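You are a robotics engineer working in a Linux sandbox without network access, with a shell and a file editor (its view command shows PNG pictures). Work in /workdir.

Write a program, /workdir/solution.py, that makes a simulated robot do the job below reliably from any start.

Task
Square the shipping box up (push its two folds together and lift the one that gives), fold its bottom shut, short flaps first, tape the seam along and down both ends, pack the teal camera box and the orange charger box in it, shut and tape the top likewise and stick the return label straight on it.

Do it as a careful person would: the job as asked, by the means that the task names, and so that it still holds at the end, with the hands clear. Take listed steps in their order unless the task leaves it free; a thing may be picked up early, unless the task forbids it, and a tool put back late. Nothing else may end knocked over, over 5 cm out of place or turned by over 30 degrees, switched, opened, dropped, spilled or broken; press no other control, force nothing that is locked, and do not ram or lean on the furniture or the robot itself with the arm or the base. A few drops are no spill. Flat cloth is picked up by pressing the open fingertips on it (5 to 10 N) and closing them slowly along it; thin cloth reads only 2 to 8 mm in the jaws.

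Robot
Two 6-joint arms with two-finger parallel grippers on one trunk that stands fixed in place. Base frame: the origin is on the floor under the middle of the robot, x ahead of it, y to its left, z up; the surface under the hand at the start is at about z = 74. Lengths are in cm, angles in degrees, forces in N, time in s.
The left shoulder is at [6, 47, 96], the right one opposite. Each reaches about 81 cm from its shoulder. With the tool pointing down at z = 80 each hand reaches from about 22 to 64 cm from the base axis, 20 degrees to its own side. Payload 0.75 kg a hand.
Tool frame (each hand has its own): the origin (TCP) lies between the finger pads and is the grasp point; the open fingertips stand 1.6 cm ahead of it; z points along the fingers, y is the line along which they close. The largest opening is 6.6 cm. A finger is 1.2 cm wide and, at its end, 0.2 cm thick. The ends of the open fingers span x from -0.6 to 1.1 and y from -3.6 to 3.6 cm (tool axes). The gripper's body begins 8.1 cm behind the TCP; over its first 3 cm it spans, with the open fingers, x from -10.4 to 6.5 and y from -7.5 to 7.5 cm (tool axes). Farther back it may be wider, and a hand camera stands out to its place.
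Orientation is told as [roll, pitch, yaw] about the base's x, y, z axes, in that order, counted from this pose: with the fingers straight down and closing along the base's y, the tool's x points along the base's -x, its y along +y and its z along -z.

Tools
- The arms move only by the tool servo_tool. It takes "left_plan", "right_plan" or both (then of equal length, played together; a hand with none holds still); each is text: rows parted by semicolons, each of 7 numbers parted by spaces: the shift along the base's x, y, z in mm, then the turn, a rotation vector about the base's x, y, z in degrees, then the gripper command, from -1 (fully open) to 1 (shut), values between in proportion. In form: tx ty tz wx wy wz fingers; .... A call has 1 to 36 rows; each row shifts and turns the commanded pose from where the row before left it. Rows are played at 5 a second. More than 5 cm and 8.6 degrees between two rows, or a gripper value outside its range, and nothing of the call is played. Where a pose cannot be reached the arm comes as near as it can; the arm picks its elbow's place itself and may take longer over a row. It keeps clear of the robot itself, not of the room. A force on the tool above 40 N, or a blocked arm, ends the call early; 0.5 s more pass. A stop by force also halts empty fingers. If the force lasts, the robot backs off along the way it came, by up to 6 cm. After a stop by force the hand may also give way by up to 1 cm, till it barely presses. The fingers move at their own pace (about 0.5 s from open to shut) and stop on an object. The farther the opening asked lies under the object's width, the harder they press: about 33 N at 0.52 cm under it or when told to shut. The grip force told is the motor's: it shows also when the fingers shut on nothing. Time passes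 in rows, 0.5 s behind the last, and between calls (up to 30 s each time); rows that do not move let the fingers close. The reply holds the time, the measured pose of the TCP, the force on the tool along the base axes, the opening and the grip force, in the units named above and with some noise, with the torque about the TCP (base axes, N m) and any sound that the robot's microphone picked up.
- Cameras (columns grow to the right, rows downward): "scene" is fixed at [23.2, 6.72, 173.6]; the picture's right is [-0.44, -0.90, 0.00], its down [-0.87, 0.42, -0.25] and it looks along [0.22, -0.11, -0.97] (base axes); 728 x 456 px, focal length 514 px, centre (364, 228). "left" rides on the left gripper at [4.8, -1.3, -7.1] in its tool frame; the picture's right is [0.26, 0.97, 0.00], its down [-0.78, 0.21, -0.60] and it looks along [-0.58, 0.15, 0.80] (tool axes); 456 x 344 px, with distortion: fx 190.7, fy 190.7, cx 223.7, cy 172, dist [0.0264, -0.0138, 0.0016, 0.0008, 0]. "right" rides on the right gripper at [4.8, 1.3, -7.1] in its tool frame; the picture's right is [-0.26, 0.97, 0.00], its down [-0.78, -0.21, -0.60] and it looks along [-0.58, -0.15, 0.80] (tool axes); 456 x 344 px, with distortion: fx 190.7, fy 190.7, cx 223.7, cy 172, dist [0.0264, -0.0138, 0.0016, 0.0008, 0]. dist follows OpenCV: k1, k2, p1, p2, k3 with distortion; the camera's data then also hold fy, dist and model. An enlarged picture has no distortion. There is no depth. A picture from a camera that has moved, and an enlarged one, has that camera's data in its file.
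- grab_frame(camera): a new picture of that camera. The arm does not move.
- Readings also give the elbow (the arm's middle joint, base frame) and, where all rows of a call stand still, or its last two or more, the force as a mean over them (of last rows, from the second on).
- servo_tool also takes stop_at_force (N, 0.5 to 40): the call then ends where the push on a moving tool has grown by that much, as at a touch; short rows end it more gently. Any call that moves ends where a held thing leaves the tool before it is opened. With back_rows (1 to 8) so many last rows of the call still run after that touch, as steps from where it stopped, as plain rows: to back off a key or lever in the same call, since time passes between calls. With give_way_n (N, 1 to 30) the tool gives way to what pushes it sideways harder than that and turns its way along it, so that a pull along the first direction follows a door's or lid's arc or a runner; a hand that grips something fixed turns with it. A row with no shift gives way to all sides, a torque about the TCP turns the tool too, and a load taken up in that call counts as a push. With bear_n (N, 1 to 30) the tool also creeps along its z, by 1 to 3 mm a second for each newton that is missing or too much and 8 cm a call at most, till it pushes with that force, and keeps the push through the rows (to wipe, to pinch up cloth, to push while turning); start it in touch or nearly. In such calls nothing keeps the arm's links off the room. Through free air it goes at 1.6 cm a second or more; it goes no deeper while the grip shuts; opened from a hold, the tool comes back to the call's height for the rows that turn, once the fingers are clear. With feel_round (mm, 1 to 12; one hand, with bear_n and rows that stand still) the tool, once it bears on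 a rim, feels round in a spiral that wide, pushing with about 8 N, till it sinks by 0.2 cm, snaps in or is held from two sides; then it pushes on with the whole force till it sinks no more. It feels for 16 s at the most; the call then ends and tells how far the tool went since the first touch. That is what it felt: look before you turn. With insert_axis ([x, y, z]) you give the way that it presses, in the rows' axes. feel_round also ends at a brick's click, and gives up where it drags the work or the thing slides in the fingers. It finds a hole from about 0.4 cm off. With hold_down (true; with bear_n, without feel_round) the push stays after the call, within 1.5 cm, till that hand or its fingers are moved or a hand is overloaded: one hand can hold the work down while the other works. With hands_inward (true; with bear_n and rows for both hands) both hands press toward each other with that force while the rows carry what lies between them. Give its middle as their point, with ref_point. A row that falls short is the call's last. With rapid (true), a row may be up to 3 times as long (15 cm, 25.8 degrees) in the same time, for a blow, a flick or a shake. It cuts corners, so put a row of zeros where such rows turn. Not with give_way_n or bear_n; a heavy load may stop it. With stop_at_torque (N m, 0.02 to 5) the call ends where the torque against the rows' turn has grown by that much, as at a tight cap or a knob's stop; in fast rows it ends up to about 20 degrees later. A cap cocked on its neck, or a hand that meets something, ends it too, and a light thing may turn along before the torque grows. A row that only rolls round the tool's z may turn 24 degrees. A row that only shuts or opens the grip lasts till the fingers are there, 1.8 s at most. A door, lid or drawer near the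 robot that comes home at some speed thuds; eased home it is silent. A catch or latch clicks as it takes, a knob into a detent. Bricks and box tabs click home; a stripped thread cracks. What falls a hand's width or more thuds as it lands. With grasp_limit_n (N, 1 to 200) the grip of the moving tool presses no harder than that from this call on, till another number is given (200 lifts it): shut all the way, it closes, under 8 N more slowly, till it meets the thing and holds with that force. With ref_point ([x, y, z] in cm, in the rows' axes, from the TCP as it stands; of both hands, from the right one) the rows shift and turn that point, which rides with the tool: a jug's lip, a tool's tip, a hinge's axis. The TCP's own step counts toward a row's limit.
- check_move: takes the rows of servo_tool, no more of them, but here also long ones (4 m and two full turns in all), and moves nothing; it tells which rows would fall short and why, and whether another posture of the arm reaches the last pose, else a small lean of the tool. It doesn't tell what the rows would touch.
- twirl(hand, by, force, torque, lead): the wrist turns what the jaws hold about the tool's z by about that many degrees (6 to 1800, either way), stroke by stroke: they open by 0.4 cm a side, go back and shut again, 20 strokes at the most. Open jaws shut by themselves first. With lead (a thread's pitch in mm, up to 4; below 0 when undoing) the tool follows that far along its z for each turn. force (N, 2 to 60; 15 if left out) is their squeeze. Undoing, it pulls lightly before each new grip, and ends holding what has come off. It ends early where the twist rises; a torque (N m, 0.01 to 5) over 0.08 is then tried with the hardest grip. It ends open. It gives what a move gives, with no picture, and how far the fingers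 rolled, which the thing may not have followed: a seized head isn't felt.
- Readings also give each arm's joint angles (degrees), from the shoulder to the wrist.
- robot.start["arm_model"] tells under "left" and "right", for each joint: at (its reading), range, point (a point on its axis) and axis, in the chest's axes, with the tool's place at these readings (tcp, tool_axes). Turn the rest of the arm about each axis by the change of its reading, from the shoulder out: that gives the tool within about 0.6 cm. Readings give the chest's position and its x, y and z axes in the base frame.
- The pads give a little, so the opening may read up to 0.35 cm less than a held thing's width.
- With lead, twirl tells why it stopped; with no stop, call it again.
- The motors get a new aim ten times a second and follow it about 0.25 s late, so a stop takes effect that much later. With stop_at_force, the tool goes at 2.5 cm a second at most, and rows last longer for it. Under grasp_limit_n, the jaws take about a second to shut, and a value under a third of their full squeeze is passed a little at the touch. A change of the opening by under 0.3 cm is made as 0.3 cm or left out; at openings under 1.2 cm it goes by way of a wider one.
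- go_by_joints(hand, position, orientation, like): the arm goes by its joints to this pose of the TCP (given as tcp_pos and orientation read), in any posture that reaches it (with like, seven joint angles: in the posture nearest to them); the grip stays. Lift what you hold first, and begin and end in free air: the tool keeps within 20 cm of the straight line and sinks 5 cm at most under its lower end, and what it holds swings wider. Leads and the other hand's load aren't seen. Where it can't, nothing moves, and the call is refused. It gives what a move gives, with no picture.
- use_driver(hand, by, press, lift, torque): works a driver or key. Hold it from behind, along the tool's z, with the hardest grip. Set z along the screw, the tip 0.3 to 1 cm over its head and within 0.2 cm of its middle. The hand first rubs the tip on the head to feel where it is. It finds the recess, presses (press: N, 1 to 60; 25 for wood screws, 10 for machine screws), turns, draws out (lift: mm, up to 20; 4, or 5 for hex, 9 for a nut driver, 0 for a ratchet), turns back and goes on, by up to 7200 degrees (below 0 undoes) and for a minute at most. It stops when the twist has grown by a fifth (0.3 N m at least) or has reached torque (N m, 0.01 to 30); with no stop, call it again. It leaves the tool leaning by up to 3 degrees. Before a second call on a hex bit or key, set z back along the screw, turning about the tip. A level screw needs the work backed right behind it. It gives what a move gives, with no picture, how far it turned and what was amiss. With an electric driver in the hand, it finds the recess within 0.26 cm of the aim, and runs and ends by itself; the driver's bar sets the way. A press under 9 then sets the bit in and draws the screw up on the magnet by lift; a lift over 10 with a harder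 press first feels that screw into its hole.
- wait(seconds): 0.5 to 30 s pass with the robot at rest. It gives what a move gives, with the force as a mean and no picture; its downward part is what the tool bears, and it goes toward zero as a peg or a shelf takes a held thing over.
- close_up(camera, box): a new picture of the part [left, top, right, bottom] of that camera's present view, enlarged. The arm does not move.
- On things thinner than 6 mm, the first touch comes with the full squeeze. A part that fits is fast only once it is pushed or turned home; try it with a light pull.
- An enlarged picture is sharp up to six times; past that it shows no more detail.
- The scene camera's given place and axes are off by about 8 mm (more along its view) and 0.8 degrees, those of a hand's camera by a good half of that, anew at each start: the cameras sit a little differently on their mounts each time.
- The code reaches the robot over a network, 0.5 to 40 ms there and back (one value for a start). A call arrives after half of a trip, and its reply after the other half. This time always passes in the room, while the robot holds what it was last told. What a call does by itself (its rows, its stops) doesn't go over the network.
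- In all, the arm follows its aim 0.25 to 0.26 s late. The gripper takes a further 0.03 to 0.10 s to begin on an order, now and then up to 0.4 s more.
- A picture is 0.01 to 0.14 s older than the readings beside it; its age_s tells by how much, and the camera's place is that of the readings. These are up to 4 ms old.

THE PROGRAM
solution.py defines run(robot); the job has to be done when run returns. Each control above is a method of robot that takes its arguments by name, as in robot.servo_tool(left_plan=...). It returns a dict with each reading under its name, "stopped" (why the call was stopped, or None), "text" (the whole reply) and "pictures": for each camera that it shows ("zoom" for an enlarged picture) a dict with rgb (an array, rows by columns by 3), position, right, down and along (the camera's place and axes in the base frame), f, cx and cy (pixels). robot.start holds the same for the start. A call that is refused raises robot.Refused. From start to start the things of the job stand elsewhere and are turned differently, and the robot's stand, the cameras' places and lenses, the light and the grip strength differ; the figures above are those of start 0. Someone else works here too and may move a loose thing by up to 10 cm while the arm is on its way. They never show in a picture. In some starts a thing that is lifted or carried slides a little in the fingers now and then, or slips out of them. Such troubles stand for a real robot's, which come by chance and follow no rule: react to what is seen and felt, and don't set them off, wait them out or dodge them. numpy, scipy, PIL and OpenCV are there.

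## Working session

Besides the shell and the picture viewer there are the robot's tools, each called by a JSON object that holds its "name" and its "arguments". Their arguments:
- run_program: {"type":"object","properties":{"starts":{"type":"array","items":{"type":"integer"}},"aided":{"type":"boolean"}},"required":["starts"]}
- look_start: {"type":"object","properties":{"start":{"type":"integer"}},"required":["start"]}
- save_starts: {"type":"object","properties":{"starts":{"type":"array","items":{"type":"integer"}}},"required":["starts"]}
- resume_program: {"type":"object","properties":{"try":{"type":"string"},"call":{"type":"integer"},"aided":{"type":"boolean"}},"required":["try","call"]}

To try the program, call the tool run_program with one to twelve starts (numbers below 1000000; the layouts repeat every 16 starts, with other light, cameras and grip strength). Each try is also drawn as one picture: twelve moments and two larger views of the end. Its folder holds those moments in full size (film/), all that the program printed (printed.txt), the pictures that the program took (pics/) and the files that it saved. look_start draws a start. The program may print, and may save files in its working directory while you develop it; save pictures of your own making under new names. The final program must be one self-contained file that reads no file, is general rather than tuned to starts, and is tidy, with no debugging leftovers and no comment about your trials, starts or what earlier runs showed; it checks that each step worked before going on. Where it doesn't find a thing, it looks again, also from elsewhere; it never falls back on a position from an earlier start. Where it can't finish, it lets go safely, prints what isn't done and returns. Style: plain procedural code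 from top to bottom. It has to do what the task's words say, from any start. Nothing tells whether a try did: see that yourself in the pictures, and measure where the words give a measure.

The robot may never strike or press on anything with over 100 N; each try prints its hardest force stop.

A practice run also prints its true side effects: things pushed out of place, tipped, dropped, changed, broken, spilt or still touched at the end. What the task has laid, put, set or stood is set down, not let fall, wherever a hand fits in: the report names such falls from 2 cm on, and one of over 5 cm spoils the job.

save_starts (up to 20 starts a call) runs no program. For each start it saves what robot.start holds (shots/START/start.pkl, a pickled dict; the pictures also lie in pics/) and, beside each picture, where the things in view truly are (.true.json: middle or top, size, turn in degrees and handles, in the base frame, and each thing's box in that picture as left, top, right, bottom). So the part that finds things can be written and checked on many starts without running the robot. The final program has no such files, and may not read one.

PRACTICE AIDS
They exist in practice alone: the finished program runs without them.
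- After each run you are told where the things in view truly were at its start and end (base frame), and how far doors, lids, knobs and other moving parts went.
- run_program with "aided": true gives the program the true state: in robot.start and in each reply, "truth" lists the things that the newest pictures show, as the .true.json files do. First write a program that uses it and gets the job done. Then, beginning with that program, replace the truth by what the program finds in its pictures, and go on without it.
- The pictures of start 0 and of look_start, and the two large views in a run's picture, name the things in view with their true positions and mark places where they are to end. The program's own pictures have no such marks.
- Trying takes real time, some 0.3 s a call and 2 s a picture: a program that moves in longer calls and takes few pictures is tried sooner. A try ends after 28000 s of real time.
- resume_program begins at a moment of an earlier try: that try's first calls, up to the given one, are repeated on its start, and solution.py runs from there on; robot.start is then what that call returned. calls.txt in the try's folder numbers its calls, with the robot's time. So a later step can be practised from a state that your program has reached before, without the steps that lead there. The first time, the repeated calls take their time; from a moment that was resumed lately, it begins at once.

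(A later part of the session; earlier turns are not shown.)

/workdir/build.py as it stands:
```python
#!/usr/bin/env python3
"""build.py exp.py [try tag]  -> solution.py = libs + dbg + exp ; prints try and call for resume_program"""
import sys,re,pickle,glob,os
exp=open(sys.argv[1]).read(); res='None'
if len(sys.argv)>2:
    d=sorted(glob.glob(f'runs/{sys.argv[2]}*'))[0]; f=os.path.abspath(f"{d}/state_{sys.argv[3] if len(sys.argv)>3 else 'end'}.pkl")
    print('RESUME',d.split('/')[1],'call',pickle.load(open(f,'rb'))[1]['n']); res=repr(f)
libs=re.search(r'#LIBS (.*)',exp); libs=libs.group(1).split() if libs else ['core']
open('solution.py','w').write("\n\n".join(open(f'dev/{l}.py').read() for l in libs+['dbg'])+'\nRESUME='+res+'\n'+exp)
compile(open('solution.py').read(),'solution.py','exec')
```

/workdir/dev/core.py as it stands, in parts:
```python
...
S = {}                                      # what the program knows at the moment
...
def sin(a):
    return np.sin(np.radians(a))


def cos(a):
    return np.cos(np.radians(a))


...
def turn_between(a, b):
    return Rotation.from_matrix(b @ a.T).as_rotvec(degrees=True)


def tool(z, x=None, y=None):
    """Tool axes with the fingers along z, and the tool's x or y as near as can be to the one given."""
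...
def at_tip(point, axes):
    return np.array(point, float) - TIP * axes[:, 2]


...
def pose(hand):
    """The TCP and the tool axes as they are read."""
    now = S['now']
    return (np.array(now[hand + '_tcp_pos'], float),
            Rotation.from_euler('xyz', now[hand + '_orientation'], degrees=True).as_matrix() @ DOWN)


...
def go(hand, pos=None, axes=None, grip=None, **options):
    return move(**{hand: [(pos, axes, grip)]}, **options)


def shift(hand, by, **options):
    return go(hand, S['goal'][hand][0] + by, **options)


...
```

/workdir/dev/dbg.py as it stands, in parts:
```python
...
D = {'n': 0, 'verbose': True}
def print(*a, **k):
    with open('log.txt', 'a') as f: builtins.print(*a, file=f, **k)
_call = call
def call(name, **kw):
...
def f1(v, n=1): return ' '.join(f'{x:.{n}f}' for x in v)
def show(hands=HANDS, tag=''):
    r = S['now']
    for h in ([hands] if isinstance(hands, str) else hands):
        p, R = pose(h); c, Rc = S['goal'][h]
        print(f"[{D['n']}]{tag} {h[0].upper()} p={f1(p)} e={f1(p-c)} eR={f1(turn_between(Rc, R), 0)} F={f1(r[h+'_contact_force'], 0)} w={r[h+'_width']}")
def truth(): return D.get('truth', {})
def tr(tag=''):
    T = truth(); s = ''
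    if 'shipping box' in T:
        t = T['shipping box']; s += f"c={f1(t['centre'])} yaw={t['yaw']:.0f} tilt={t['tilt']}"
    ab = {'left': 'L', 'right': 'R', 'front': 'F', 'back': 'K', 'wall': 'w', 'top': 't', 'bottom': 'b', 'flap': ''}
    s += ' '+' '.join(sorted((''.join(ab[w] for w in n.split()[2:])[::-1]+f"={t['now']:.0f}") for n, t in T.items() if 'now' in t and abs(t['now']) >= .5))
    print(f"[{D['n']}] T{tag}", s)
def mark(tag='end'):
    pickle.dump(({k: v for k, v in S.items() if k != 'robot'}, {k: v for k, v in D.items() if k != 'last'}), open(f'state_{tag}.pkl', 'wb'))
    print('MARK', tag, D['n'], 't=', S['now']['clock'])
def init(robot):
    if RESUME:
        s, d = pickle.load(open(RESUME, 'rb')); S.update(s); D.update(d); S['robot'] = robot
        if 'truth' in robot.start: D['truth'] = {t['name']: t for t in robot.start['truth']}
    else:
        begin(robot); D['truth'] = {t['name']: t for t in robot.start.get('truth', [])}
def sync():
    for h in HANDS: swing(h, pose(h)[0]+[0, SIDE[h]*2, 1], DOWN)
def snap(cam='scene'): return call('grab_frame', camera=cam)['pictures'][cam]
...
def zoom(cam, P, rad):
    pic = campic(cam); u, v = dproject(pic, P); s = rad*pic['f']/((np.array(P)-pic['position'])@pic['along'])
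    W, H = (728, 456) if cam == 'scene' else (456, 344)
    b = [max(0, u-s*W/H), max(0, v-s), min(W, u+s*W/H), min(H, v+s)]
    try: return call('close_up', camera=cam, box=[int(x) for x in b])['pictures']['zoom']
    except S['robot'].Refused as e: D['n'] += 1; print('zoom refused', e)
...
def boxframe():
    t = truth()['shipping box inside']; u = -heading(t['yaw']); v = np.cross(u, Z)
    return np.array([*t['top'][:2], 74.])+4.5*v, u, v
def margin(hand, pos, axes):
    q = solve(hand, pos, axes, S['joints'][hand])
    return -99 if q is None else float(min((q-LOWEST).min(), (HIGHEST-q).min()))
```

```bash
cd /workdir && cat > l <<'E'
#!/bin/bash
for d in /workdir/runs/$1*; do echo "== $(basename $d)"; cut -c1-${2:-200} $d/log.txt | tail -n +${3:-1}; tail -12 $d/printed.txt; done
E
./l 016; ./m 016_start10 3 0.6; python3 - <<'E'
import json
for s in range(16):
    d=json.load(open(f'/workdir/shots/{s}/pics/000_scene.true.json'))
    T={t['name']:t for t in (d if isinstance(d,list) else d['things'])}
    g=lambda n:(*T[n]['centre'][:2],int(T[n]['yaw'])) if n in T else None
    print(s,T['shipping box inside']['top'][:2],T['shipping box inside']['yaw'],g('teal camera box'),g('orange charger box'),g('label feeder'),g('red tape gun'),g('shipping box leaflet'))
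E
```

```text
== 016_start10
10 [36.66 -3.67 74.  ] [-0.14  0.99 -0.  ] [ 0.99  0.14 -0.  ]
[4] >> right hand out of reach, approached as far as the arm can: row 5 (row 5: the arm is stretched; short by 1.8 cm and 1.0 degrees)
[4] L p=37.9 9.6 98.9 e=1.9 1.6 -1.1 eR=2 0 3 F=2 8 -9 w=6.36
[4] R p=38.1 0.5 98.0 e=0.0 0.0 0.0 eR=0 0 0 F=-3 -10 13 w=6.6
[7] >> right hand out of reach, approached as far as the arm can: row 4 (row 4: the arm is stretched; short by 0.4 cm and 7.0 degrees)
[7] L p=37.3 9.2 98.8 e=1.3 1.2 -1.2 eR=2 -0 1 F=-2 8 -7 w=6.44
[7] R p=39.2 -0.4 96.0 e=0.0 0.0 0.0 eR=0 0 0 F=2 -12 7 w=0.0
== 016_start26
26 [36.66 -3.67 74.  ] [-0.14  0.99 -0.  ] [ 0.99  0.14 -0.  ]
3.4708424405412046
[3] L p=31.2 -10.4 82.1 e=-0.2 -0.3 0.5 eR=-1 -0 -0 F=-7 17 0 w=0.0
[3] R p=37.6 -33.6 81.4 e=-0.2 -0.2 -0.1 eR=-0 0 0 F=1 0 4 w=0.0
[4] L p=31.2 -10.2 76.5 e=-0.3 -0.1 0.2 eR=-0 -0 -0 F=1 -2 4 w=0.0
[4] R p=37.5 -33.6 75.7 e=-0.3 -0.2 0.1 eR=0 1 -0 F=-6 -3 13 w=0.0
[6] L p=31.3 -10.3 76.4 e=-0.2 -0.3 1.0 eR=-0 -0 -0 F=-7 15 11 w=0.0
[8] L p=31.4 -10.0 76.4 e=-0.0 -0.3 1.0 eR=-1 -0 -0 F=0 -2 7 w=0.0
[10] L p=31.5 -9.3 75.8 e=0.1 0.1 0.4 eR=0 0 0 F=-8 18 9 w=0.0
[11] L p=31.6 -9.6 75.8 e=0.2 -0.1 0.9 eR=-0 -0 -0 F=-6 12 9 w=0.0
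[12] >> stopped in row 5 (right hand): the force on the tool passed its limit at 41 N (the readings are from after the stop); the commanded pose is now the measured one
[12] L p=31.6 -9.8 75.8 e=0.2 -0.3 0.9 eR=-1 -0 -0 F=2 -2 -0 w=0.0
[12] R p=37.7 -33.3 75.9 e=0.0 0.0 0.0 eR=0 0 0 F=1 -1 4 w=0.0
[12] T c=36.8 -4.3 74.2 yaw=-82 tilt=0 bK=0 wK=178 wL=2
[13] L p=31.6 -9.8 75.8 e=0.2 -0.3 0.9 eR=-1 -0 -0 F=1 -2 0 w=0.0
[13] R p=37.6 -33.2 76.7 e=-0.0 -0.2 0.0 eR=-0 0 -0 F=7 1 -7 w=0.0
[13] T c=36.8 -4.3 74.2 yaw=-81 tilt=0 bK=0 wK=178 wL=2
2.0 [40.8, -31.0, 74.9]
[14] L p=31.6 -9.8 75.8 e=0.2 -0.3 0.9 eR=-1 -0 -0 F=1 -2 -1 w=0.0
[14] R p=37.5 -33.0 77.4 e=-0.2 -0.1 -0.1 eR=0 0 -0 F=4 1 -7 w=0.0
[14] T c=36.8 -4.3 74.2 yaw=-81 tilt=0 bK=0 wK=178 wL=2
2.0 [40.8, -31.0, 74.9]
[15] L p=31.6 -9.8 75.8 e=0.2 -0.3 0.9 eR=-1 -0 -0 F=0 -2 0 w=0.0
[15] R p=37.4 -32.8 78.2 e=-0.2 -0.2 -0.1 eR=-0 0 -0 F=3 1 -9 w=0.0
[15] T c=36.8 -4.3 74.2 yaw=-81 tilt=0 bK=0 wK=178 wL=2
2.0 [40.8, -30.9, 74.9]
[16] L p=31.6 -9.8 75.8 e=0.2 -0.3 0.9 eR=-1 -0 -0 F=0 -2 0 w=0.0
[16] R p=37.3 -32.7 79.0 e=-0.3 -0.2 -0.1 eR=-0 1 -0 F=-0 0 -7 w=0.0
[16] T c=36.8 -4.3 74.2 yaw=-81 tilt=0 bK=0 wK=178 wL=2
2.0 [40.8, -30.9, 74.9]
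[17] L p=31.6 -9.8 75.8 e=0.2 -0.3 0.9 eR=-1 -0 -0 F=1 -1 0 w=0.0
[17] R p=37.4 -32.4 79.9 e=-0.2 -0.1 0.0 eR=0 0 -0 F=0 0 -7 w=0.0
[17] T c=36.8 -4.3 74.2 yaw=-81 tilt=0 bK=0 wK=178 wL=2
2.0 [40.8, -30.9, 74.9]
[20] T c=36.7 -4.1 74.2 yaw=-82 tilt=0 wK=178 wL=2 wR=2
[21] T c=36.7 -4.1 74.2 yaw=-82 tilt=0 wK=178 wL=2 wR=2
[22] T c=36.7 -4.1 74.2 yaw=-82 tilt=0 wK=178 wL=2 wR=2
MARK end 22 t= 26.7
0 [37.0, -11.5] -90.0 (43.1, 11.0, -116) (31.7, 22.7, 161) (56.5, 17.5, -90) None None
1 [49.1, -13.5] -111.0 (51.5, 8.2, -76) (40.6, 10.9, 138) (67.7, 12.3, -85) (53.0, -53.4, 11) None
2 [42.6, -14.8] -74.0 (41.2, 13.5, 98) (32.4, 10.2, 99) (54.2, 13.9, -114) None None
3 [37.3, -1.5] -70.0 (47.2, 26.9, -158) (33.0, 24.6, 14) (63.8, 29.5, -112) None None
4 [39.4, -10.0] -76.0 (43.5, 23.1, -25) (36.5, 12.0, 94) (60.8, 16.7, -87) None None
5 [41.5, 0.2] -107.0 (47.9, 23.3, 136) (35.1, 18.8, -146) (64.7, 22.0, -84) None None
6 [42.4, -8.5] -110.0 (42.5, 23.0, -7) (34.0, 11.5, 100) (60.5, 18.1, -100) (43.8, -51.4, -3) (71.1, -15.5, -99)
7 [47.1, -15.0] -86.0 (46.8, 18.8, -142) (34.4, 9.1, -115) None (49.4, -52.8, 5) None
8 [37.0, -21.5] -90.0 (39.5, 7.5, -90) (31.6, 2.5, -109) (56.5, 7.5, -90) (44.5, -60.5, 10) (73.5, -25.5, -90)
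9 [32.2, -11.9] -85.0 (40.5, 18.5, -85) (29.1, 12.0, 62) (53.1, 14.0, -116) None (65.9, -16.6, -90)
10 [32.2, -4.3] -82.0 (41.8, 31.0, -112) (32.7, 27.7, -89) (60.2, 26.5, -110) (43.5, -44.0, 10) (70.0, -5.6, -94)
11 [41.9, -8.3] -97.0 (47.7, 18.7, -63) (32.6, 12.3, 81) (61.5, 12.5, -90) None None
12 [38.7, -9.7] -67.0 (47.2, 17.7, -53) (36.1, 14.1, -79) (64.7, 21.2, -83) None None
13 [45.3, -10.2] -94.0 (46.2, 13.9, 179) (33.9, 19.7, -175) (63.7, 14.5, -89) None None
14 [40.8, -9.3] -76.0 (46.0, 23.5, -75) (35.9, 27.1, 3) (59.4, 24.5, -89) None None
15 [34.9, -8.4] -105.0 (40.7, 11.2, -122) (31.2, 20.5, -86) (54.3, 19.6, -84) (45.0, -48.9, 29) None
```

View /workdir/pics/m.png

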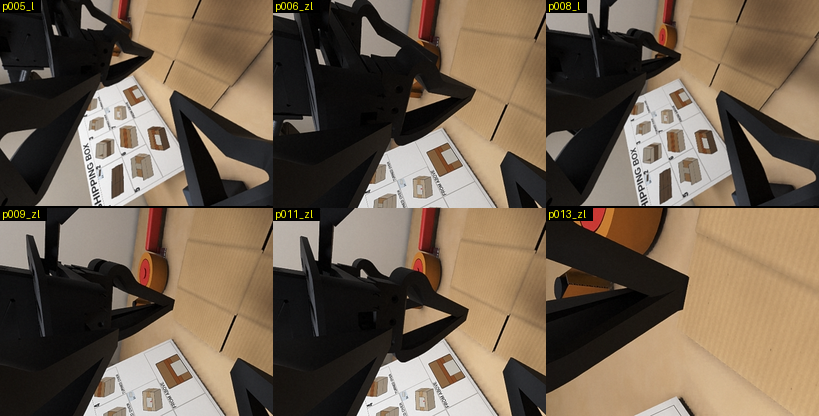

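```bash
cd /workdir && cat >> dev/dbg.py <<'E'
def _dump(tag):
    pickle.dump(({k: v for k, v in S.items() if k not in ('robot', 'scene', 'now')} | {'now': {k: v for k, v in S['now'].items() if k not in ('pictures', 'truth')}, 'scene': {k: v for k, v in S['scene'].items() if k != 'rgb'}},
                 {k: v for k, v in D.items() if k != 'last'}), open(f'state_{tag}.pkl', 'wb'))
def _after(f):
    def g(*a, **k):
        r = f(*a, **k); _dump(D['n']); return r
    return g
move = _after(move); swing = _after(swing)
def touch(h, depth=.8, step=.5):
    p, R = S['goal'][h][0], S['goal'][h][1]
    for k in range(8):
        shift(h, -Z*.3, step=step); q = pose(h)[0]
        print('  touch', h, f"{S['goal'][h][0][2]:.2f} {q[2]:.2f}", f1(S['now'][h+'_contact_force'], 0))
        if q[2]-S['goal'][h][0][2] > depth: break
    return q
E
cat > dev/e7.py <<'E'
def run(robot):
    init(robot); sync()
    c,u,v=boxframe()
    RL=tool(-u*sin(8)-Z*cos(8),x=-v); RR=tool(u*sin(25)-Z*cos(25),x=-v)
    L=c-u*5-v*6; E=c-u*27-v*3
    move(left=[(at_tip(L+Z*6,RL),RL,1)],right=[(at_tip(E-u*2+Z*6,RR),RR,1)]); show()
    move(left=[(at_tip(L-u*.1+Z*2,RL),RL,1)],right=[(at_tip(E-u*2+Z*1.2,RR),RR,1)],step=1); show()
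    touch('right')
    go('right',at_tip(E-u*2+Z*1.5,RR)); go('right',at_tip(E-u*2+Z*.7,RR),step=.5); show('right')
    go('left',at_tip(L-u*.1-Z*.9,RL),step=.7); show('left')
    zoom('right',E,4)
    shift('right',u*3.4,step=.7); show(); tr()
    zoom('right',E,4)
    for k in range(5):
        shift('right',Z*.8+u*.2,step=.4); show(); tr(); print(truth()['shipping box left wall']['now'],truth()['shipping box back wall']['pivot'])
    zoom('scene',c-u*8+Z*5,22); zoom('right',E+u*5,10)
    shift('left',Z*8); tr()
    shift('right',-u*4); tr()
    call('wait',seconds=3); tr()
E
python3 build.py dev/e7.py
```

```text
(no output)
```

{"name": "run_program", "arguments": {"starts": [26], "aided": true}}

```text
start 26: the program ran to its end; ended at 29 s after 28 calls; force stops 1, the hardest at 41 N; side effects: none; picture: runs/017_start26/film.png
truly, at the start (base frame, cm): shipping box middle [36.6, -3.7, 74.2], turned -82.0 degrees; teal camera box middle [41.8, 31.0, 76.1], turned -112.0 degrees; shipping box inside top [32.2, -4.3, 82.3], turned -82.0 degrees; orange charger box middle [32.7, 27.7, 75.7], turned -89.0 degrees; return label middle [57.7, 27.4, 81.5], turned -110.0 degrees; shipping box left bottom flap middle [27.5, -1.9, 74.8], turned to 0.0 degrees (shut 90.0, open 0.0); shipping box front bottom flap middle [27.5, -4.9, 74.2], turned to 0.0 degrees (shut 90.0, open 0.0); shipping box left wall middle [36.2, -0.7, 74.8], turned to 2.0 degrees (shut 90.0, open 0.0); shipping box left top flap middle [44.8, 0.5, 74.8], turned to 0.0 degrees (shut 90.0, open 0.0); shipping box back bottom flap middle [29.7, -20.8, 75.1], turned to 0.0 degrees (shut 90.0, open 0.0); shipping box front top flap middle [45.6, -2.5, 74.2], turned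 to 0.0 degrees (shut 90.0, open 0.0); shipping box back wall middle [38.8, -19.5, 75.1], turned to 178.0 degrees (shut 90.0, open 0.0); label feeder middle [60.2, 26.5, 77.7], turned -110.0 degrees; shipping box back top flap middle [47.8, -18.3, 75.1], turned to 0.0 degrees (shut 90.0, open 0.0)
truly, at the end (base frame, cm): shipping box middle [36.3, -3.5, 74.2], turned -80.0 degrees; teal camera box middle [41.8, 31.0, 76.1], turned -112.0 degrees; orange charger box middle [32.7, 27.7, 75.7], turned -89.0 degrees; return label middle [57.7, 27.4, 81.5], turned -110.0 degrees; shipping box front bottom flap middle [27.3, -5.0, 74.3], turned to 1.2 degrees (shut 90.0, open 0.0); shipping box left bottom flap middle [27.1, -2.0, 74.9], turned to -1.2 degrees (shut 90.0, open 0.0); shipping box right wall middle [39.5, -22.2, 74.5], turned to 2.0 degrees (shut 90.0, open 0.0); shipping box right bottom flap middle [30.9, -23.7, 74.4], turned to -0.1 degrees (shut 90.0, open 0.0); shipping box left wall middle [35.8, -0.5, 74.8], turned to 2.0 degrees (shut 90.0, open 0.0); red tape gun middle [43.5, -44.0, 76.9], turned 10.0 degrees; shipping box back bottom flap middle [30.0, -20.8, 75.1], turned to 0.4 degrees (shut 90.0, open 0.0); shipping box back wall middle [39.0, -19.2, 75.1], turned to 178.0 degrees (shut 90.0, open 0.0); shipping box front top flap middle [45.3, -1.9, 74.2], turned to 0.0 degrees (shut 90.0, open 0.0); shipping box left top flap middle [44.4, 1.0, 74.8], turned to 0.1 degrees (shut 90.0, open 0.0); shipping box back top flap middle [48.0, -17.7, 75.1], turned to 0.2 degrees (shut 90.0, open 0.0); shipping box leaflet middle [70.0, -5.6, 87.3], turned -94.0 degrees
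truly, parts that move: shipping box left bottom flap turns from 90 (shut) to 0 (open) degrees: 0 at the start, -1.6 to 0 on the way, -1.2 at the end; shipping box front bottom flap turns from 90 (shut) to 0 (open) degrees: 0 at the start, 0 to 2 on the way, 1.2 at the end; shipping box left wall turns from 90 (shut) to 0 (open) degrees: 2 at the start, 2 to 2 on the way, 2 at the end; shipping box left top flap turns from 90 (shut) to 0 (open) degrees: 0 at the start, 0 to 0.1 on the way, 0.1 at the end; shipping box back bottom flap turns from 90 (shut) to 0 (open) degrees: 0 at the start, 0 to 2.2 on the way, 0.4 at the end; shipping box front top flap turns from 90 (shut) to 0 (open) degrees: 0 at the start, 0 to 0 on the way, 0 at the end; shipping box back wall turns from 90 (shut) to 0 (open) degrees: 178 at the start, 178 to 178 on the way, 178 at the end; shipping box back top flap turns from 90 (shut) to 0 (open) degrees: 0 at the start, 0 to 0.2 on the way, 0.2 at the end
```

```bash
cd /workdir && ./l 017; ./m 017 2 0.8
```

```text
== 017_start26
[3] L p=31.1 -9.4 81.8 e=-0.3 -0.2 0.2 eR=-0 0 -0 F=-10 21 -0 w=0.0
[3] R p=37.6 -33.6 81.4 e=-0.2 -0.2 -0.1 eR=-0 0 0 F=1 0 4 w=0.0
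[4] L p=31.1 -9.3 77.6 e=-0.3 -0.0 0.0 eR=0 0 -0 F=-2 6 4 w=0.0
[4] R p=37.6 -33.6 76.6 e=-0.2 -0.1 -0.1 eR=0 0 -0 F=0 -0 5 w=0.0
  touch right 76.35 76.27 -4 -1 4
  touch right 76.05 75.94 -5 -1 5
  touch right 75.75 75.70 -6 -2 7
  touch right 75.45 75.68 -10 -4 17
  touch right 75.15 75.66 -15 -9 29
[10] >> stopped in row 1 (right hand): the force on the tool passed its limit at 41 N (the readings are from after the stop); the commanded pose is now the measured one
  touch right 75.81 75.81 -1 -1 4
  touch right 75.51 75.72 -6 -1 8
  touch right 75.21 75.70 -10 -4 16
[14] R p=38.2 -33.5 76.4 e=0.4 -0.1 0.3 eR=0 -1 -0 F=-4 -2 4 w=0.0
[15] L p=31.4 -10.0 76.4 e=-0.0 -0.7 1.7 eR=-1 -0 -0 F=-9 20 11 w=0.0
[17] L p=31.3 -10.0 76.4 e=-0.1 -0.7 1.7 eR=-1 -0 -0 F=-8 18 12 w=0.0
[17] R p=38.8 -32.1 76.3 e=1.4 -2.0 0.2 eR=-0 -1 -3 F=-2 -14 7 w=0.0
[17] T c=36.5 -4.0 74.2 yaw=-81 tilt=0 wK=178 wL=2 wR=2
[19] L p=31.3 -10.0 76.5 e=-0.1 -0.6 1.8 eR=-1 -0 -0 F=-5 12 15 w=0.0
[19] R p=38.7 -32.0 76.6 e=1.4 -2.1 -0.3 eR=-1 -1 -3 F=10 -10 -16 w=0.0
[19] T c=36.5 -4.0 74.2 yaw=-80 tilt=0 bF=0 wK=178 wL=2 wR=2
2.0 [40.9, -30.6, 75.1]
[20] L p=31.2 -10.0 76.7 e=-0.1 -0.7 2.0 eR=-1 -0 -0 F=-2 6 16 w=0.0
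[20] R p=38.6 -32.0 77.4 e=1.3 -2.3 -0.4 eR=-1 -1 -3 F=10 -9 -18 w=0.0
[20] T c=36.4 -4.0 74.5 yaw=-80 tilt=2 bF=2 bK=2 bL=-2 bR=-1 wK=178 wL=2 wR=2
2.0 [40.9, -30.6, 75.8]
[21] L p=31.2 -10.1 76.9 e=-0.2 -0.7 2.2 eR=-1 -0 -0 F=-4 8 19 w=0.0
[21] R p=38.5 -31.9 77.9 e=1.3 -2.4 -0.6 eR=-1 -1 -3 F=7 -11 -19 w=0.0
[21] T c=36.4 -4.0 74.7 yaw=-81 tilt=3 bF=2 bK=2 bL=-2 bR=-2 wK=178 wL=2 wR=2
2.0 [40.8, -30.6, 76.4]
[22] L p=31.2 -10.1 76.4 e=-0.1 -0.7 1.7 eR=-1 -0 -0 F=-1 2 10 w=0.0
[22] R p=37.5 -29.1 79.3 e=0.2 0.2 -0.0 eR=-0 -0 0 F=-0 1 -7 w=0.0
[22] T c=36.3 -3.7 74.2 yaw=-80 tilt=0 bF=1 bL=-1 wK=178 wL=2 wR=2
2.0 [41.1, -30.2, 74.9]
[23] L p=31.2 -10.1 76.4 e=-0.1 -0.7 1.7 eR=-1 -0 -0 F=-1 2 10 w=0.0
[23] R p=37.5 -29.1 80.3 e=0.3 0.0 0.1 eR=-0 -0 -0 F=0 0 -7 w=0.0
[23] T c=36.4 -3.7 74.2 yaw=-80 tilt=0 bF=1 bL=-1 wK=178 wL=2 wR=2
2.0 [41.1, -30.3, 74.9]
[26] T c=36.3 -3.5 74.2 yaw=-80 tilt=0 bF=1 bL=-1 wK=178 wL=2
[27] T c=36.3 -3.5 74.2 yaw=-80 tilt=0 bF=1 bL=-1 wK=178 wL=2
[28] T c=36.3 -3.5 74.2 yaw=-80 tilt=0 bF=1 bL=-1 wK=178 wL=2
```

View /workdir/pics/m.png

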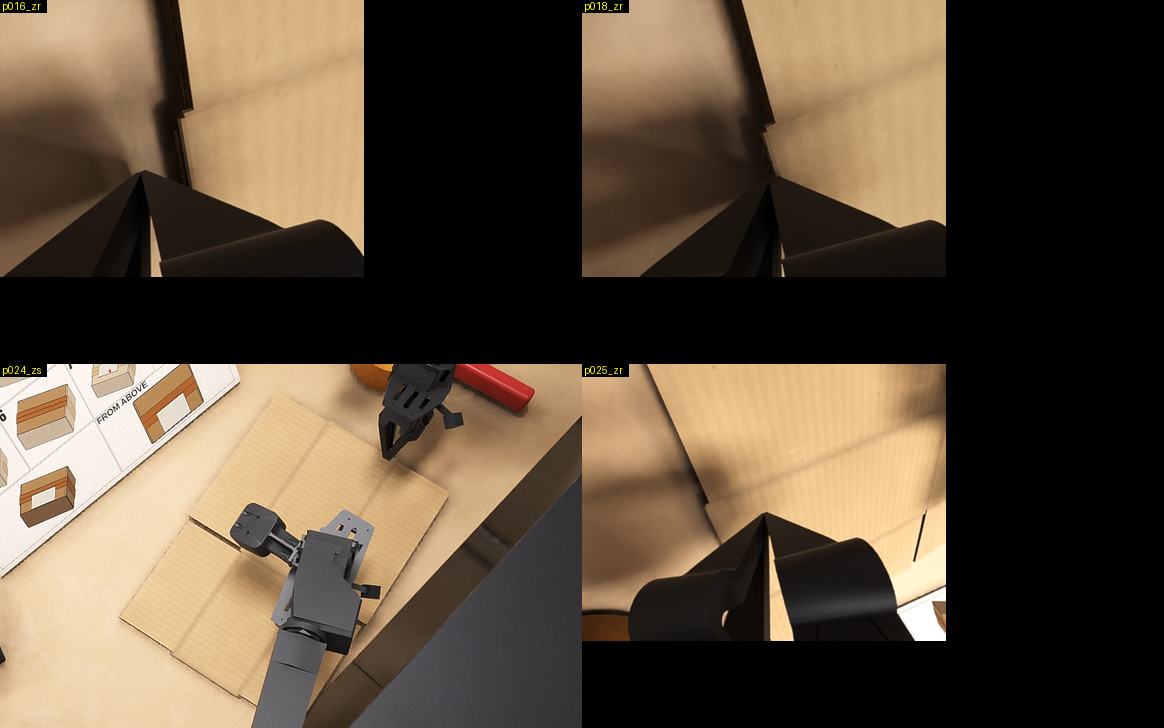

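```bash
cd /workdir && cat >> dev/dbg.py <<'E'
def touch(h, d=-Z, lag=.22, step=.3, n=14):
    e0 = (S['goal'][h][0]-pose(h)[0])@d
    for k in range(n):
        r = shift(h, d*step); q = pose(h)[0]
        if (S['goal'][h][0]-q)@d-e0 > lag or r['stopped']: break
    print('  touch', h, k, f1(q, 2), f1(S['now'][h+'_contact_force'], 0))
    return q
def press(h, d, force, step=.3, n=14):
    for k in range(n):
        r = shift(h, d*step)
        if -np.array(r[h+'_contact_force'])@d > force or r['stopped']: break
    show(h, ' press')
def ang(n): return truth().get('shipping box '+n, {}).get('now')
E
cat > dev/e8.py <<'E'
def run(robot):
    init(robot); sync()
    c,u,v=boxframe()
    RL=tool(-u*sin(15)-Z*cos(15),x=-v); RR=tool(v*sin(25)-Z*cos(25),x=-v)
    L=c+u*4-v*2; E=c-u*16-v*13.1
    move(left=[(at_tip(L+Z*6,RL),RL,1)],right=[(at_tip(E-v*2.5+Z*6,RR),RR,1)]); show()
    move(left=[(at_tip(L+Z*1.2,RL),RL,1)],right=[(at_tip(E-v*2.5+Z*1.,RR),RR,1)],step=1); show()
    press('left',-Z,20)
    q=touch('right')
    go('right',q+Z*1); go('right',q+Z*.35,step=.4); show('right')
    press('right',v,14); tr()
    p0=S['goal']['right'][0]
    for a in (8,16,25,35,50,65):
        go('right',p0+v*8*(1-cos(a))+Z*(8*sin(a)),step=.5); show('right'); tr()
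    zoom('scene',c-u*8+Z*5,22)
    shift('right',-v*5,step=1); tr(); print(ang('back bottom flap'))
    for k in range(3): call('wait',seconds=3); print(ang('back bottom flap'))
    snap('right')
    mark()
E
python3 build.py dev/e8.py
```

```text
(no output)
```

{"name": "run_program", "arguments": {"starts": [5], "aided": true}}

```text
start 5: the program ran to its end; ended at 49 s after 47 calls; force stops 0; side effects: parcel left is still touched; picture: runs/018_start5/film.png
truly, at the start (base frame, cm): teal camera box middle [47.9, 23.3, 76.1], turned 136.0 degrees; shipping box inside top [41.5, 0.2, 82.3], turned -107.0 degrees; orange charger box middle [35.1, 18.8, 75.7], turned -146.0 degrees; return label middle [62.1, 21.7, 81.5], turned -84.0 degrees; shipping box back bottom flap middle [32.3, -13.8, 75.1], turned to 0.0 degrees (shut 90.0, open 0.0); shipping box front bottom flap middle [37.0, 1.5, 74.2], turned to 0.0 degrees (shut 90.0, open 0.0); shipping box back wall middle [41.0, -16.4, 75.1], turned to 178.0 degrees (shut 90.0, open 0.0); shipping box left bottom flap middle [38.3, 4.3, 74.8], turned to 0.0 degrees (shut 90.0, open 0.0); shipping box left wall middle [46.6, 1.7, 74.8], turned to 2.0 degrees (shut 90.0, open 0.0); shipping box back top flap middle [49.8, -19.1, 75.1], turned to 0.0 degrees (shut 90.0, open 0.0); shipping box front top flap middle [54.5, -3.8, 74.2], turned to 0.0 degrees (shut 90.0, open 0.0); shipping box left top flap middle [55.0, -0.8, 74.8], turned to 0.0 degrees (shut 90.0, open 0.0); label feeder middle [64.7, 22.0, 77.7], turned -84.0 degrees
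truly, at the end (base frame, cm): shipping box middle [46.2, -1.9, 74.2], turned -107.0 degrees; teal camera box middle [47.9, 23.3, 76.1], turned 136.0 degrees; shipping box inside top [42.0, -0.5, 82.3], turned -107.0 degrees; orange charger box middle [35.1, 18.8, 75.7], turned -146.0 degrees; return label middle [62.1, 21.7, 81.5], turned -84.0 degrees; shipping box left wall middle [47.1, 1.0, 74.8], turned to 2.0 degrees (shut 90.0, open 0.0); shipping box left bottom flap middle [38.8, 3.6, 74.8], turned to 0.0 degrees (shut 90.0, open 0.0); shipping box front bottom flap middle [37.5, 0.9, 74.2], turned to 0.1 degrees (shut 90.0, open 0.0); shipping box left top flap middle [55.5, -1.6, 74.8], turned to 0.0 degrees (shut 90.0, open 0.0); shipping box back bottom flap middle [32.7, -14.4, 75.1], turned to 0.0 degrees (shut 90.0, open 0.0); shipping box front top flap middle [54.9, -4.6, 74.2], turned to -0.0 degrees (shut 90.0, open 0.0); shipping box back wall middle [41.4, -17.1, 75.1], turned to 178.0 degrees (shut 90.0, open 0.0); shipping box back top flap middle [50.1, -19.9, 75.1], turned to 0.0 degrees (shut 90.0, open 0.0); label feeder middle [64.7, 22.0, 77.7], turned -84.0 degrees; shipping box leaflet middle [78.1, -14.4, 87.3], turned -90.0 degrees; red tape gun middle [48.9, -42.8, 76.9], turned -9.0 degrees
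truly, parts that move: shipping box back bottom flap turns from 90 (shut) to 0 (open) degrees: 0 at the start, 0 to 0 on the way, 0 at the end; shipping box front bottom flap turns from 90 (shut) to 0 (open) degrees: 0 at the start, 0 to 0.1 on the way, 0.1 at the end; shipping box back wall turns from 90 (shut) to 0 (open) degrees: 178 at the start, 178 to 178 on the way, 178 at the end; shipping box left bottom flap turns from 90 (shut) to 0 (open) degrees: 0 at the start, 0 to 0 on the way, 0 at the end; shipping box left wall turns from 90 (shut) to 0 (open) degrees: 2 at the start, 2 to 2 on the way, 2 at the end; shipping box back top flap turns from 90 (shut) to 0 (open) degrees: 0 at the start, 0 to 0 on the way, 0 at the end; shipping box front top flap turns from 90 (shut) to 0 (open) degrees: 0 at the start, 0 to 0 on the way, -0 at the end; shipping box left top flap turns from 90 (shut) to 0 (open) degrees: 0 at the start, 0 to 0 on the way, 0 at the end
```

```bash
cd /workdir && ./l 018; ./m 018 2 0.7
```

```text
== 018_start5
[3] L p=45.0 3.6 81.9 e=-0.2 -0.0 0.3 eR=-0 -0 -0 F=-12 11 1 w=0.0
[3] R p=25.5 -11.8 81.5 e=-0.1 -0.1 -0.0 eR=-0 -0 0 F=1 2 4 w=0.0
[4] >> right hand out of reach, approached as far as the arm can: row 3 (row 3: the arm would meet the robot's body; short by 0.9 cm and 0.0 degrees)
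[4] L p=44.9 3.6 78.8 e=0.0 0.0 0.0 eR=0 0 0 F=-1 2 3 w=0.0
[4] R p=25.4 -11.8 79.2 e=0.0 0.0 0.0 eR=0 0 0 F=-1 -2 4 w=0.0
[18] press L p=45.4 3.0 76.7 e=0.4 -0.7 2.1 eR=-2 -1 -0 F=-11 11 17 w=0.0
  touch right 0 25.51 -11.75 79.20 -1 -6 6
[21] R p=25.6 -11.2 80.0 e=0.1 0.5 0.5 eR=2 -0 0 F=0 1 4 w=0.0
[35] press R p=29.5 -12.6 79.9 e=-0.0 0.4 0.3 eR=1 -0 0 F=-3 -4 4 w=0.0
[35] T  wK=178 wL=2
[36] R p=29.6 -12.9 80.6 e=-0.1 0.1 -0.0 eR=0 -0 0 F=1 0 -7 w=0.0
[36] T  wK=178 wL=2
[37] R p=29.8 -12.9 81.8 e=-0.0 0.2 0.0 eR=0 -0 0 F=-0 0 -7 w=0.0
[37] T  wK=178 wL=2
[38] R p=30.3 -13.0 83.0 e=0.0 0.2 0.0 eR=0 -0 0 F=1 1 -7 w=0.0
[38] T  wK=178 wL=2
[39] R p=30.9 -13.2 84.2 e=-0.1 0.2 0.0 eR=0 -0 0 F=0 0 -5 w=0.0
[39] T  wK=178 wL=2
[40] R p=32.2 -13.6 85.6 e=-0.0 0.2 -0.0 eR=0 -0 0 F=0 0 -7 w=0.0
[40] T  wK=178 wL=2
[41] R p=33.9 -14.1 86.9 e=-0.1 0.2 0.1 eR=0 -0 0 F=0 1 -7 w=0.0
[41] T  wK=178 wL=2
[43] T c=46.2 -1.8 74.2 yaw=-107 tilt=0 wK=178 wL=2
0.0
0.0
0.0
0.0
MARK end 47 t= 48.6
```

View /workdir/pics/m.png

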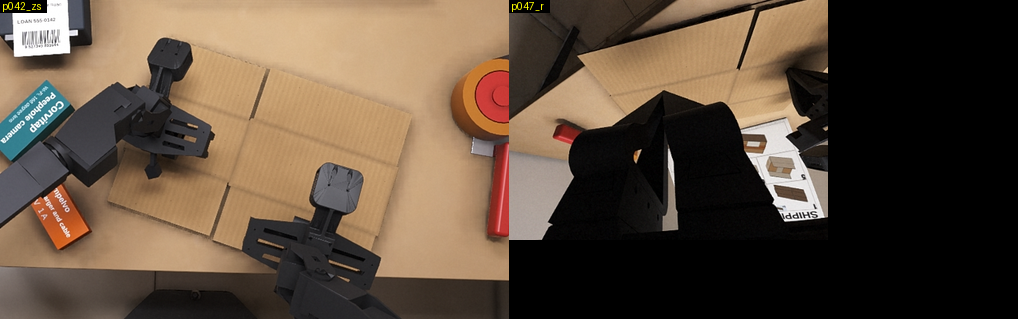

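```bash
cd /workdir && cat >> dev/dbg.py <<'E'
def check(h, poses):
    p, R = S['aim'][h]; rows = []
    for q, Rq in poses:
        rows.append(' '.join('%.2f' % x for x in (*(10*(q-p)), *turn_between(R, Rq), S['grip'][h]))); p, R = q, Rq
    r = _call('check_move', **{h+'_plan': ';'.join(rows)}); D['n'] += 1
    return r['text']
E
cat > dev/e8.py <<'E'
def run(robot):
    init(robot); sync()
    for y in (0,-15,-30):
      for t,z in ((0,74.5),(20,74.5),(45,76),(70,84),(90,88),(90,96)):
        R=tool(X*sin(t)-Z*cos(t),y=Y)
        s=check('right',[(at_tip([48,y,z+10],R),R)]+[(at_tip([48-k,y,z],R),R) for k in range(0,34)])
        m=re.search(r'row (\d+): ([^;]*)',s)
        print(y,t,z,(50-int(m.group(1)),m.group(2)) if m else s[:100])
    print(s[:600])
    c,u,v=boxframe()
    RL=tool(-u*sin(10)-Z*cos(10),x=-v); RR=tool(v*sin(12)-Z*cos(12),x=-v)
    L=c+u*4-v*2; E=c-u*16-v*13.1
    move(left=[(at_tip(L+Z*6,RL),RL,1)],right=[(at_tip(E-v*2+Z*6,RR),RR,1)]); show()
    move(left=[(at_tip(L+Z*1.2,RL),RL,1)],right=[(at_tip(E-v*2+Z*1.,RR),RR,1)],step=1); show()
    call('servo_tool',left_plan='0 0 0 0 0 0 1;'*10+'0 0 0 0 0 0 1',bear_n=15,hold_down=True); show('left'); print(D['last']['text'])
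    q=touch('right')
    go('right',q+Z*1); go('right',q+Z*.35,step=.4); show('right')
    press('right',v,14); tr(); show('left')
    p0=S['goal']['right'][0]
    for a in (8,16,25,35,50,65):
        go('right',p0+v*8*(1-cos(a))+Z*(8*sin(a)),step=.5); show('right'); tr()
    zoom('scene',c-u*8+Z*5,22)
    shift('right',-v*5,step=1); tr(); print(ang('back bottom flap'))
    for k in range(3): call('wait',seconds=3); print(ang('back bottom flap'))
    snap('right')
    mark()
E
python3 build.py dev/e8.py
```

```text
(no output)
```

{"name": "run_program", "arguments": {"starts": [5], "aided": true}}

```text
start 5: the program ran to its end; ended at 48 s after 60 calls; force stops 0; side effects: parcel left is still touched; picture: runs/019_start5/film.png
truly, at the start (base frame, cm): teal camera box middle [47.9, 23.3, 76.1], turned 136.0 degrees; shipping box inside top [41.5, 0.2, 82.3], turned -107.0 degrees; orange charger box middle [35.1, 18.8, 75.7], turned -146.0 degrees; return label middle [62.1, 21.7, 81.5], turned -84.0 degrees; shipping box back bottom flap middle [32.3, -13.8, 75.1], turned to 0.0 degrees (shut 90.0, open 0.0); shipping box front bottom flap middle [37.0, 1.5, 74.2], turned to 0.0 degrees (shut 90.0, open 0.0); shipping box back wall middle [41.0, -16.4, 75.1], turned to 178.0 degrees (shut 90.0, open 0.0); shipping box left bottom flap middle [38.3, 4.3, 74.8], turned to 0.0 degrees (shut 90.0, open 0.0); shipping box left wall middle [46.6, 1.7, 74.8], turned to 2.0 degrees (shut 90.0, open 0.0); shipping box back top flap middle [49.8, -19.1, 75.1], turned to 0.0 degrees (shut 90.0, open 0.0); shipping box front top flap middle [54.5, -3.8, 74.2], turned to 0.0 degrees (shut 90.0, open 0.0); shipping box left top flap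 middle [55.0, -0.8, 74.8], turned to 0.0 degrees (shut 90.0, open 0.0); label feeder middle [64.7, 22.0, 77.7], turned -84.0 degrees
truly, at the end (base frame, cm): shipping box middle [46.6, -1.6, 74.2], turned -104.0 degrees; teal camera box middle [47.9, 23.3, 76.1], turned 136.0 degrees; shipping box inside top [42.3, -0.5, 82.3], turned -104.0 degrees; orange charger box middle [35.1, 18.8, 75.7], turned -146.0 degrees; return label middle [62.1, 21.7, 81.5], turned -84.0 degrees; shipping box left wall middle [47.3, 1.3, 74.8], turned to 2.0 degrees (shut 90.0, open 0.0); shipping box left bottom flap middle [38.9, 3.5, 74.8], turned to 0.0 degrees (shut 90.0, open 0.0); shipping box back bottom flap middle [33.7, -14.8, 75.2], turned to -0.6 degrees (shut 90.0, open 0.0); shipping box front bottom flap middle [37.7, 0.7, 74.2], turned to 0.1 degrees (shut 90.0, open 0.0); shipping box right bottom flap middle [33.4, -17.8, 74.5], turned to 0.0 degrees (shut 90.0, open 0.0); shipping box left top flap middle [55.8, -0.8, 74.8], turned to 0.0 degrees (shut 90.0, open 0.0); shipping box front top flap middle [55.4, -3.9, 74.2], turned to 0.2 degrees (shut 90.0, open 0.0); shipping box back wall middle [42.6, -17.1, 75.1], turned to 178.0 degrees (shut 90.0, open 0.0); shipping box back top flap middle [51.4, -19.3, 75.1], turned to 0.0 degrees (shut 90.0, open 0.0); label feeder middle [64.7, 22.0, 77.7], turned -84.0 degrees; shipping box leaflet middle [78.1, -14.4, 87.3], turned -90.0 degrees
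truly, parts that move: shipping box back bottom flap turns from 90 (shut) to 0 (open) degrees: 0 at the start, -0.6 to 0 on the way, -0.6 at the end; shipping box front bottom flap turns from 90 (shut) to 0 (open) degrees: 0 at the start, 0 to 0.1 on the way, 0.1 at the end; shipping box back wall turns from 90 (shut) to 0 (open) degrees: 178 at the start, 178 to 178 on the way, 178 at the end; shipping box left bottom flap turns from 90 (shut) to 0 (open) degrees: 0 at the start, 0 to 0 on the way, 0 at the end; shipping box left wall turns from 90 (shut) to 0 (open) degrees: 2 at the start, 2 to 2 on the way, 2 at the end; shipping box back top flap turns from 90 (shut) to 0 (open) degrees: 0 at the start, 0 to 0 on the way, 0 at the end; shipping box front top flap turns from 90 (shut) to 0 (open) degrees: 0 at the start, 0 to 0.2 on the way, 0.2 at the end; shipping box left top flap turns from 90 (shut) to 0 (open) degrees: 0 at the start, 0 to 0 on the way, 0 at the end
```

```bash
cd /workdir && ./l 019 260; ./m 019 2 0.7
```

```text
== 019_start5
0 0 74.5 (49, 'the arm is stretched')
0 20 74.5 (27, "the arm would meet the robot's body")
0 45 76 (29, "the arm would meet the robot's body")
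0 70 84 (29, "the arm would meet the robot's body")
0 90 88 (28, "the arm would meet the robot's body")
0 90 96 every row is in reach
-15 0 74.5 (23, "the arm would meet the robot's body")
-15 20 74.5 (27, "the arm would meet the robot's body")
-15 45 76 (29, "the arm would meet the robot's body")
-15 70 84 (29, "the arm would meet the robot's body")
-15 90 88 (28, "the arm would meet the robot's body")
-15 90 96 (16, "the arm would meet the robot's body")
-30 0 74.5 (23, "the arm would meet the robot's body")
-30 20 74.5 (27, "the arm would meet the robot's body")
-30 45 76 (29, "the arm would meet the robot's body")
-30 70 84 (33, 'joint 6 at its end (1 is at the shoulder)')
-30 90 88 (44, 'joint 6 at its end (1 is at the shoulder)')
-30 90 96 (21, "the arm would meet the robot's body")
right hand would fall short: row 29, 30, 31, 32, 33, 34, 35 (row 29: the arm would meet the robot's body; short by 0.6 cm and 0.0 degrees; no clear posture reaches the last pose from here)
[21] L p=44.9 3.5 81.9 e=-0.2 -0.0 0.3 eR=0 -0 -0 F=-12 12 1 w=0.0
[21] R p=26.3 -12.0 81.6 e=-0.0 -0.1 -0.0 eR=-0 0 0 F=1 1 4 w=0.0
[22] L p=44.9 3.4 77.0 e=-0.2 -0.2 0.2 eR=-0 -0 -0 F=3 -2 4 w=0.0
[22] R p=26.2 -12.0 76.5 e=-0.2 -0.1 -0.0 eR=-0 -0 0 F=0 1 4 w=0.0
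[23] L p=45.1 3.1 76.7 e=-0.1 -0.4 -0.1 eR=-1 -0 -0 F=-5 6 16 w=0.0
clock: 9.2
left_tcp_pos: [45.08, 3.15, 76.71]
left_orientation: [-10.6, -0.5, -17.1]
left_contact_force: [-4.6, 6.5, 15.6]
left_mean force: [-7.81, 9.38, 15.37]
left_still pressing with: 15
left_wrist_torque: [0.41, 0.32, -0.16]
left_width: 0.0
left_grasp_force: 25.8
left_joint angles: [45.2, 58.3, 0.0, 52.0, 10.1, 64.7, 24.1]
left_elbow: [26.19, 26.69, 106.68]
right_tcp_pos: [26.19, -12.0, 76.48]
right_orientation: [-0.2, -12.1, -16.7]
right_contact_force: [0.3, 1.6, 3.4]
right_mean force: [0.46, 1.43, 3.88]
right_wrist_torque: [-0.27, 0.11, -0.11]
right_width: 0.0
right_grasp_force: 26.2
right_joint angles: [65.9, 30.4, 0.0, 109.3, -18.6, 40.6, 96.9]
right_elbow: [14.3, -28.48, 118.9]
left joints allow a turn about the tool's z of: [200.0, -150.0]
chest position: [-0.03, 0.02, 96.01]
chest axes: [[1.0, 0.0, 0.0003], [0.0, 1.0, -0.0001], [-0.0003, 0.0001, 1.0]]
  touch right 13 26.30 -11.61 72.45 -3 -4 4
[39] R p=26.3 -11.4 72.9 e=-0.0 0.2 0.1 eR=0 0 0 F=-3 -6 3 w=0.0
[48] press R p=26.5 -11.4 72.8 e=-2.3 1.0 -0.0 eR=-0 0 3 F=-19 -15 15 w=0.0
[48] T  wK=178 wL=2
[48] L p=45.2 3.0 76.7 e=0.1 -0.5 -0.1 eR=-1 -1 -0 F=-5 6 16 w=0.0
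[49] R p=26.7 -11.6 73.2 e=-2.3 0.8 -0.7 eR=-1 1 3 F=-5 9 -12 w=0.0
[49] T  wK=178 wL=2
[50] R p=26.9 -11.9 74.0 e=-2.3 0.6 -1.0 eR=-1 1 3 F=-6 11 -15 w=0.0
[50] T  wK=178 wL=2
[51] R p=27.2 -12.1 75.1 e=-2.4 0.5 -1.1 eR=-1 2 2 F=-9 2 -14 w=0.0
[51] T  wK=178 wL=2
[52] R p=29.6 -12.7 77.0 e=-0.7 0.1 -0.4 eR=-0 1 0 F=-2 0 -5 w=0.0
[52] T  bK=-1 wK=178 wL=2
[53] R p=31.5 -13.3 78.7 e=-0.2 -0.1 -0.2 eR=-0 0 0 F=-0 1 -6 w=0.0
[53] T  bK=-1 wK=178 wL=2
[54] R p=33.3 -13.8 79.8 e=-0.0 -0.1 -0.2 eR=-0 0 -0 F=1 1 -8 w=0.0
[54] T  bK=-1 wK=178 wL=2
[56] T  bK=-1 wK=178 wL=2
-0.6
-0.6
-0.6
-0.6
MARK end 60 t= 47.7
```

View /workdir/pics/m.png

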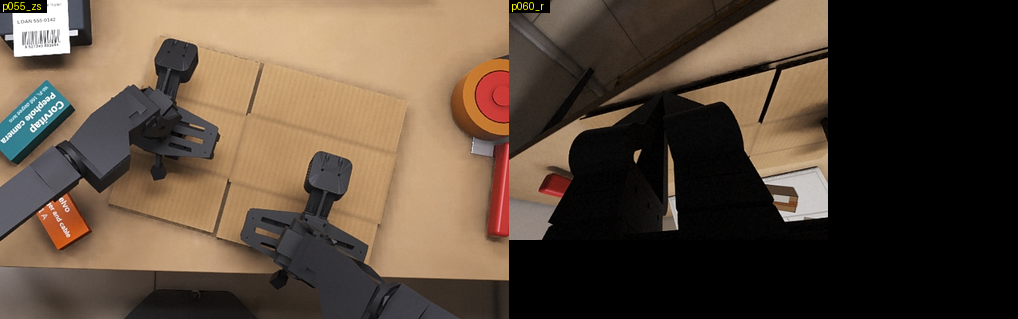

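```bash
cd /workdir && cat > dev/e8.py <<'E'
def run(robot):
    init(robot); sync()
    c,u,v=boxframe()
    RL=tool(-u*sin(35)-Z*cos(35),x=-v); RR=tool(v*sin(14)-Z*cos(14),x=-v)
    L=c-u*3+v*2; E=c-u*15-v*13.1
    print(margin('left',at_tip(L,RL),RL))
    move(left=[(at_tip(L+Z*6,RL),RL,1)],right=[(at_tip(E+v*2+Z*6,RR),RR,1)]); show()
    move(left=[(at_tip(L+Z*1.2,RL),RL,1)],right=[(at_tip(E+v*2+Z*2,RR),RR,1)],step=1); show()
    call('servo_tool',left_plan='0 0 0 0 0 0 1;'*10+'0 0 0 0 0 0 1',bear_n=18,hold_down=True); show('left')
    q=touch('right',lag=.3)
    p=at_tip(E-v*1.6,RR); p[2]=q[2]+1
    move(right=[(q+Z,),(p,),(p-Z*1.75,)],step=1); show('right')
    press('right',v,13,n=7); tr(); show('left'); zoom('right',E,5)
    p0=S['goal']['right'][0]
    for a in (6,12,20,30,45,60):
        go('right',p0+v*(8*(1-cos(a))+min(a/20,1)*.6)+Z*(8*sin(a)),step=.5); show('right'); tr()
    zoom('scene',c-u*8+Z*5,22)
    shift('right',-v*5,step=1); tr(); print(ang('back bottom flap'))
    for k in range(3): call('wait',seconds=3); print(ang('back bottom flap'))
    snap('right')
    mark()
E
python3 build.py dev/e8.py
```

```text
(no output)
```

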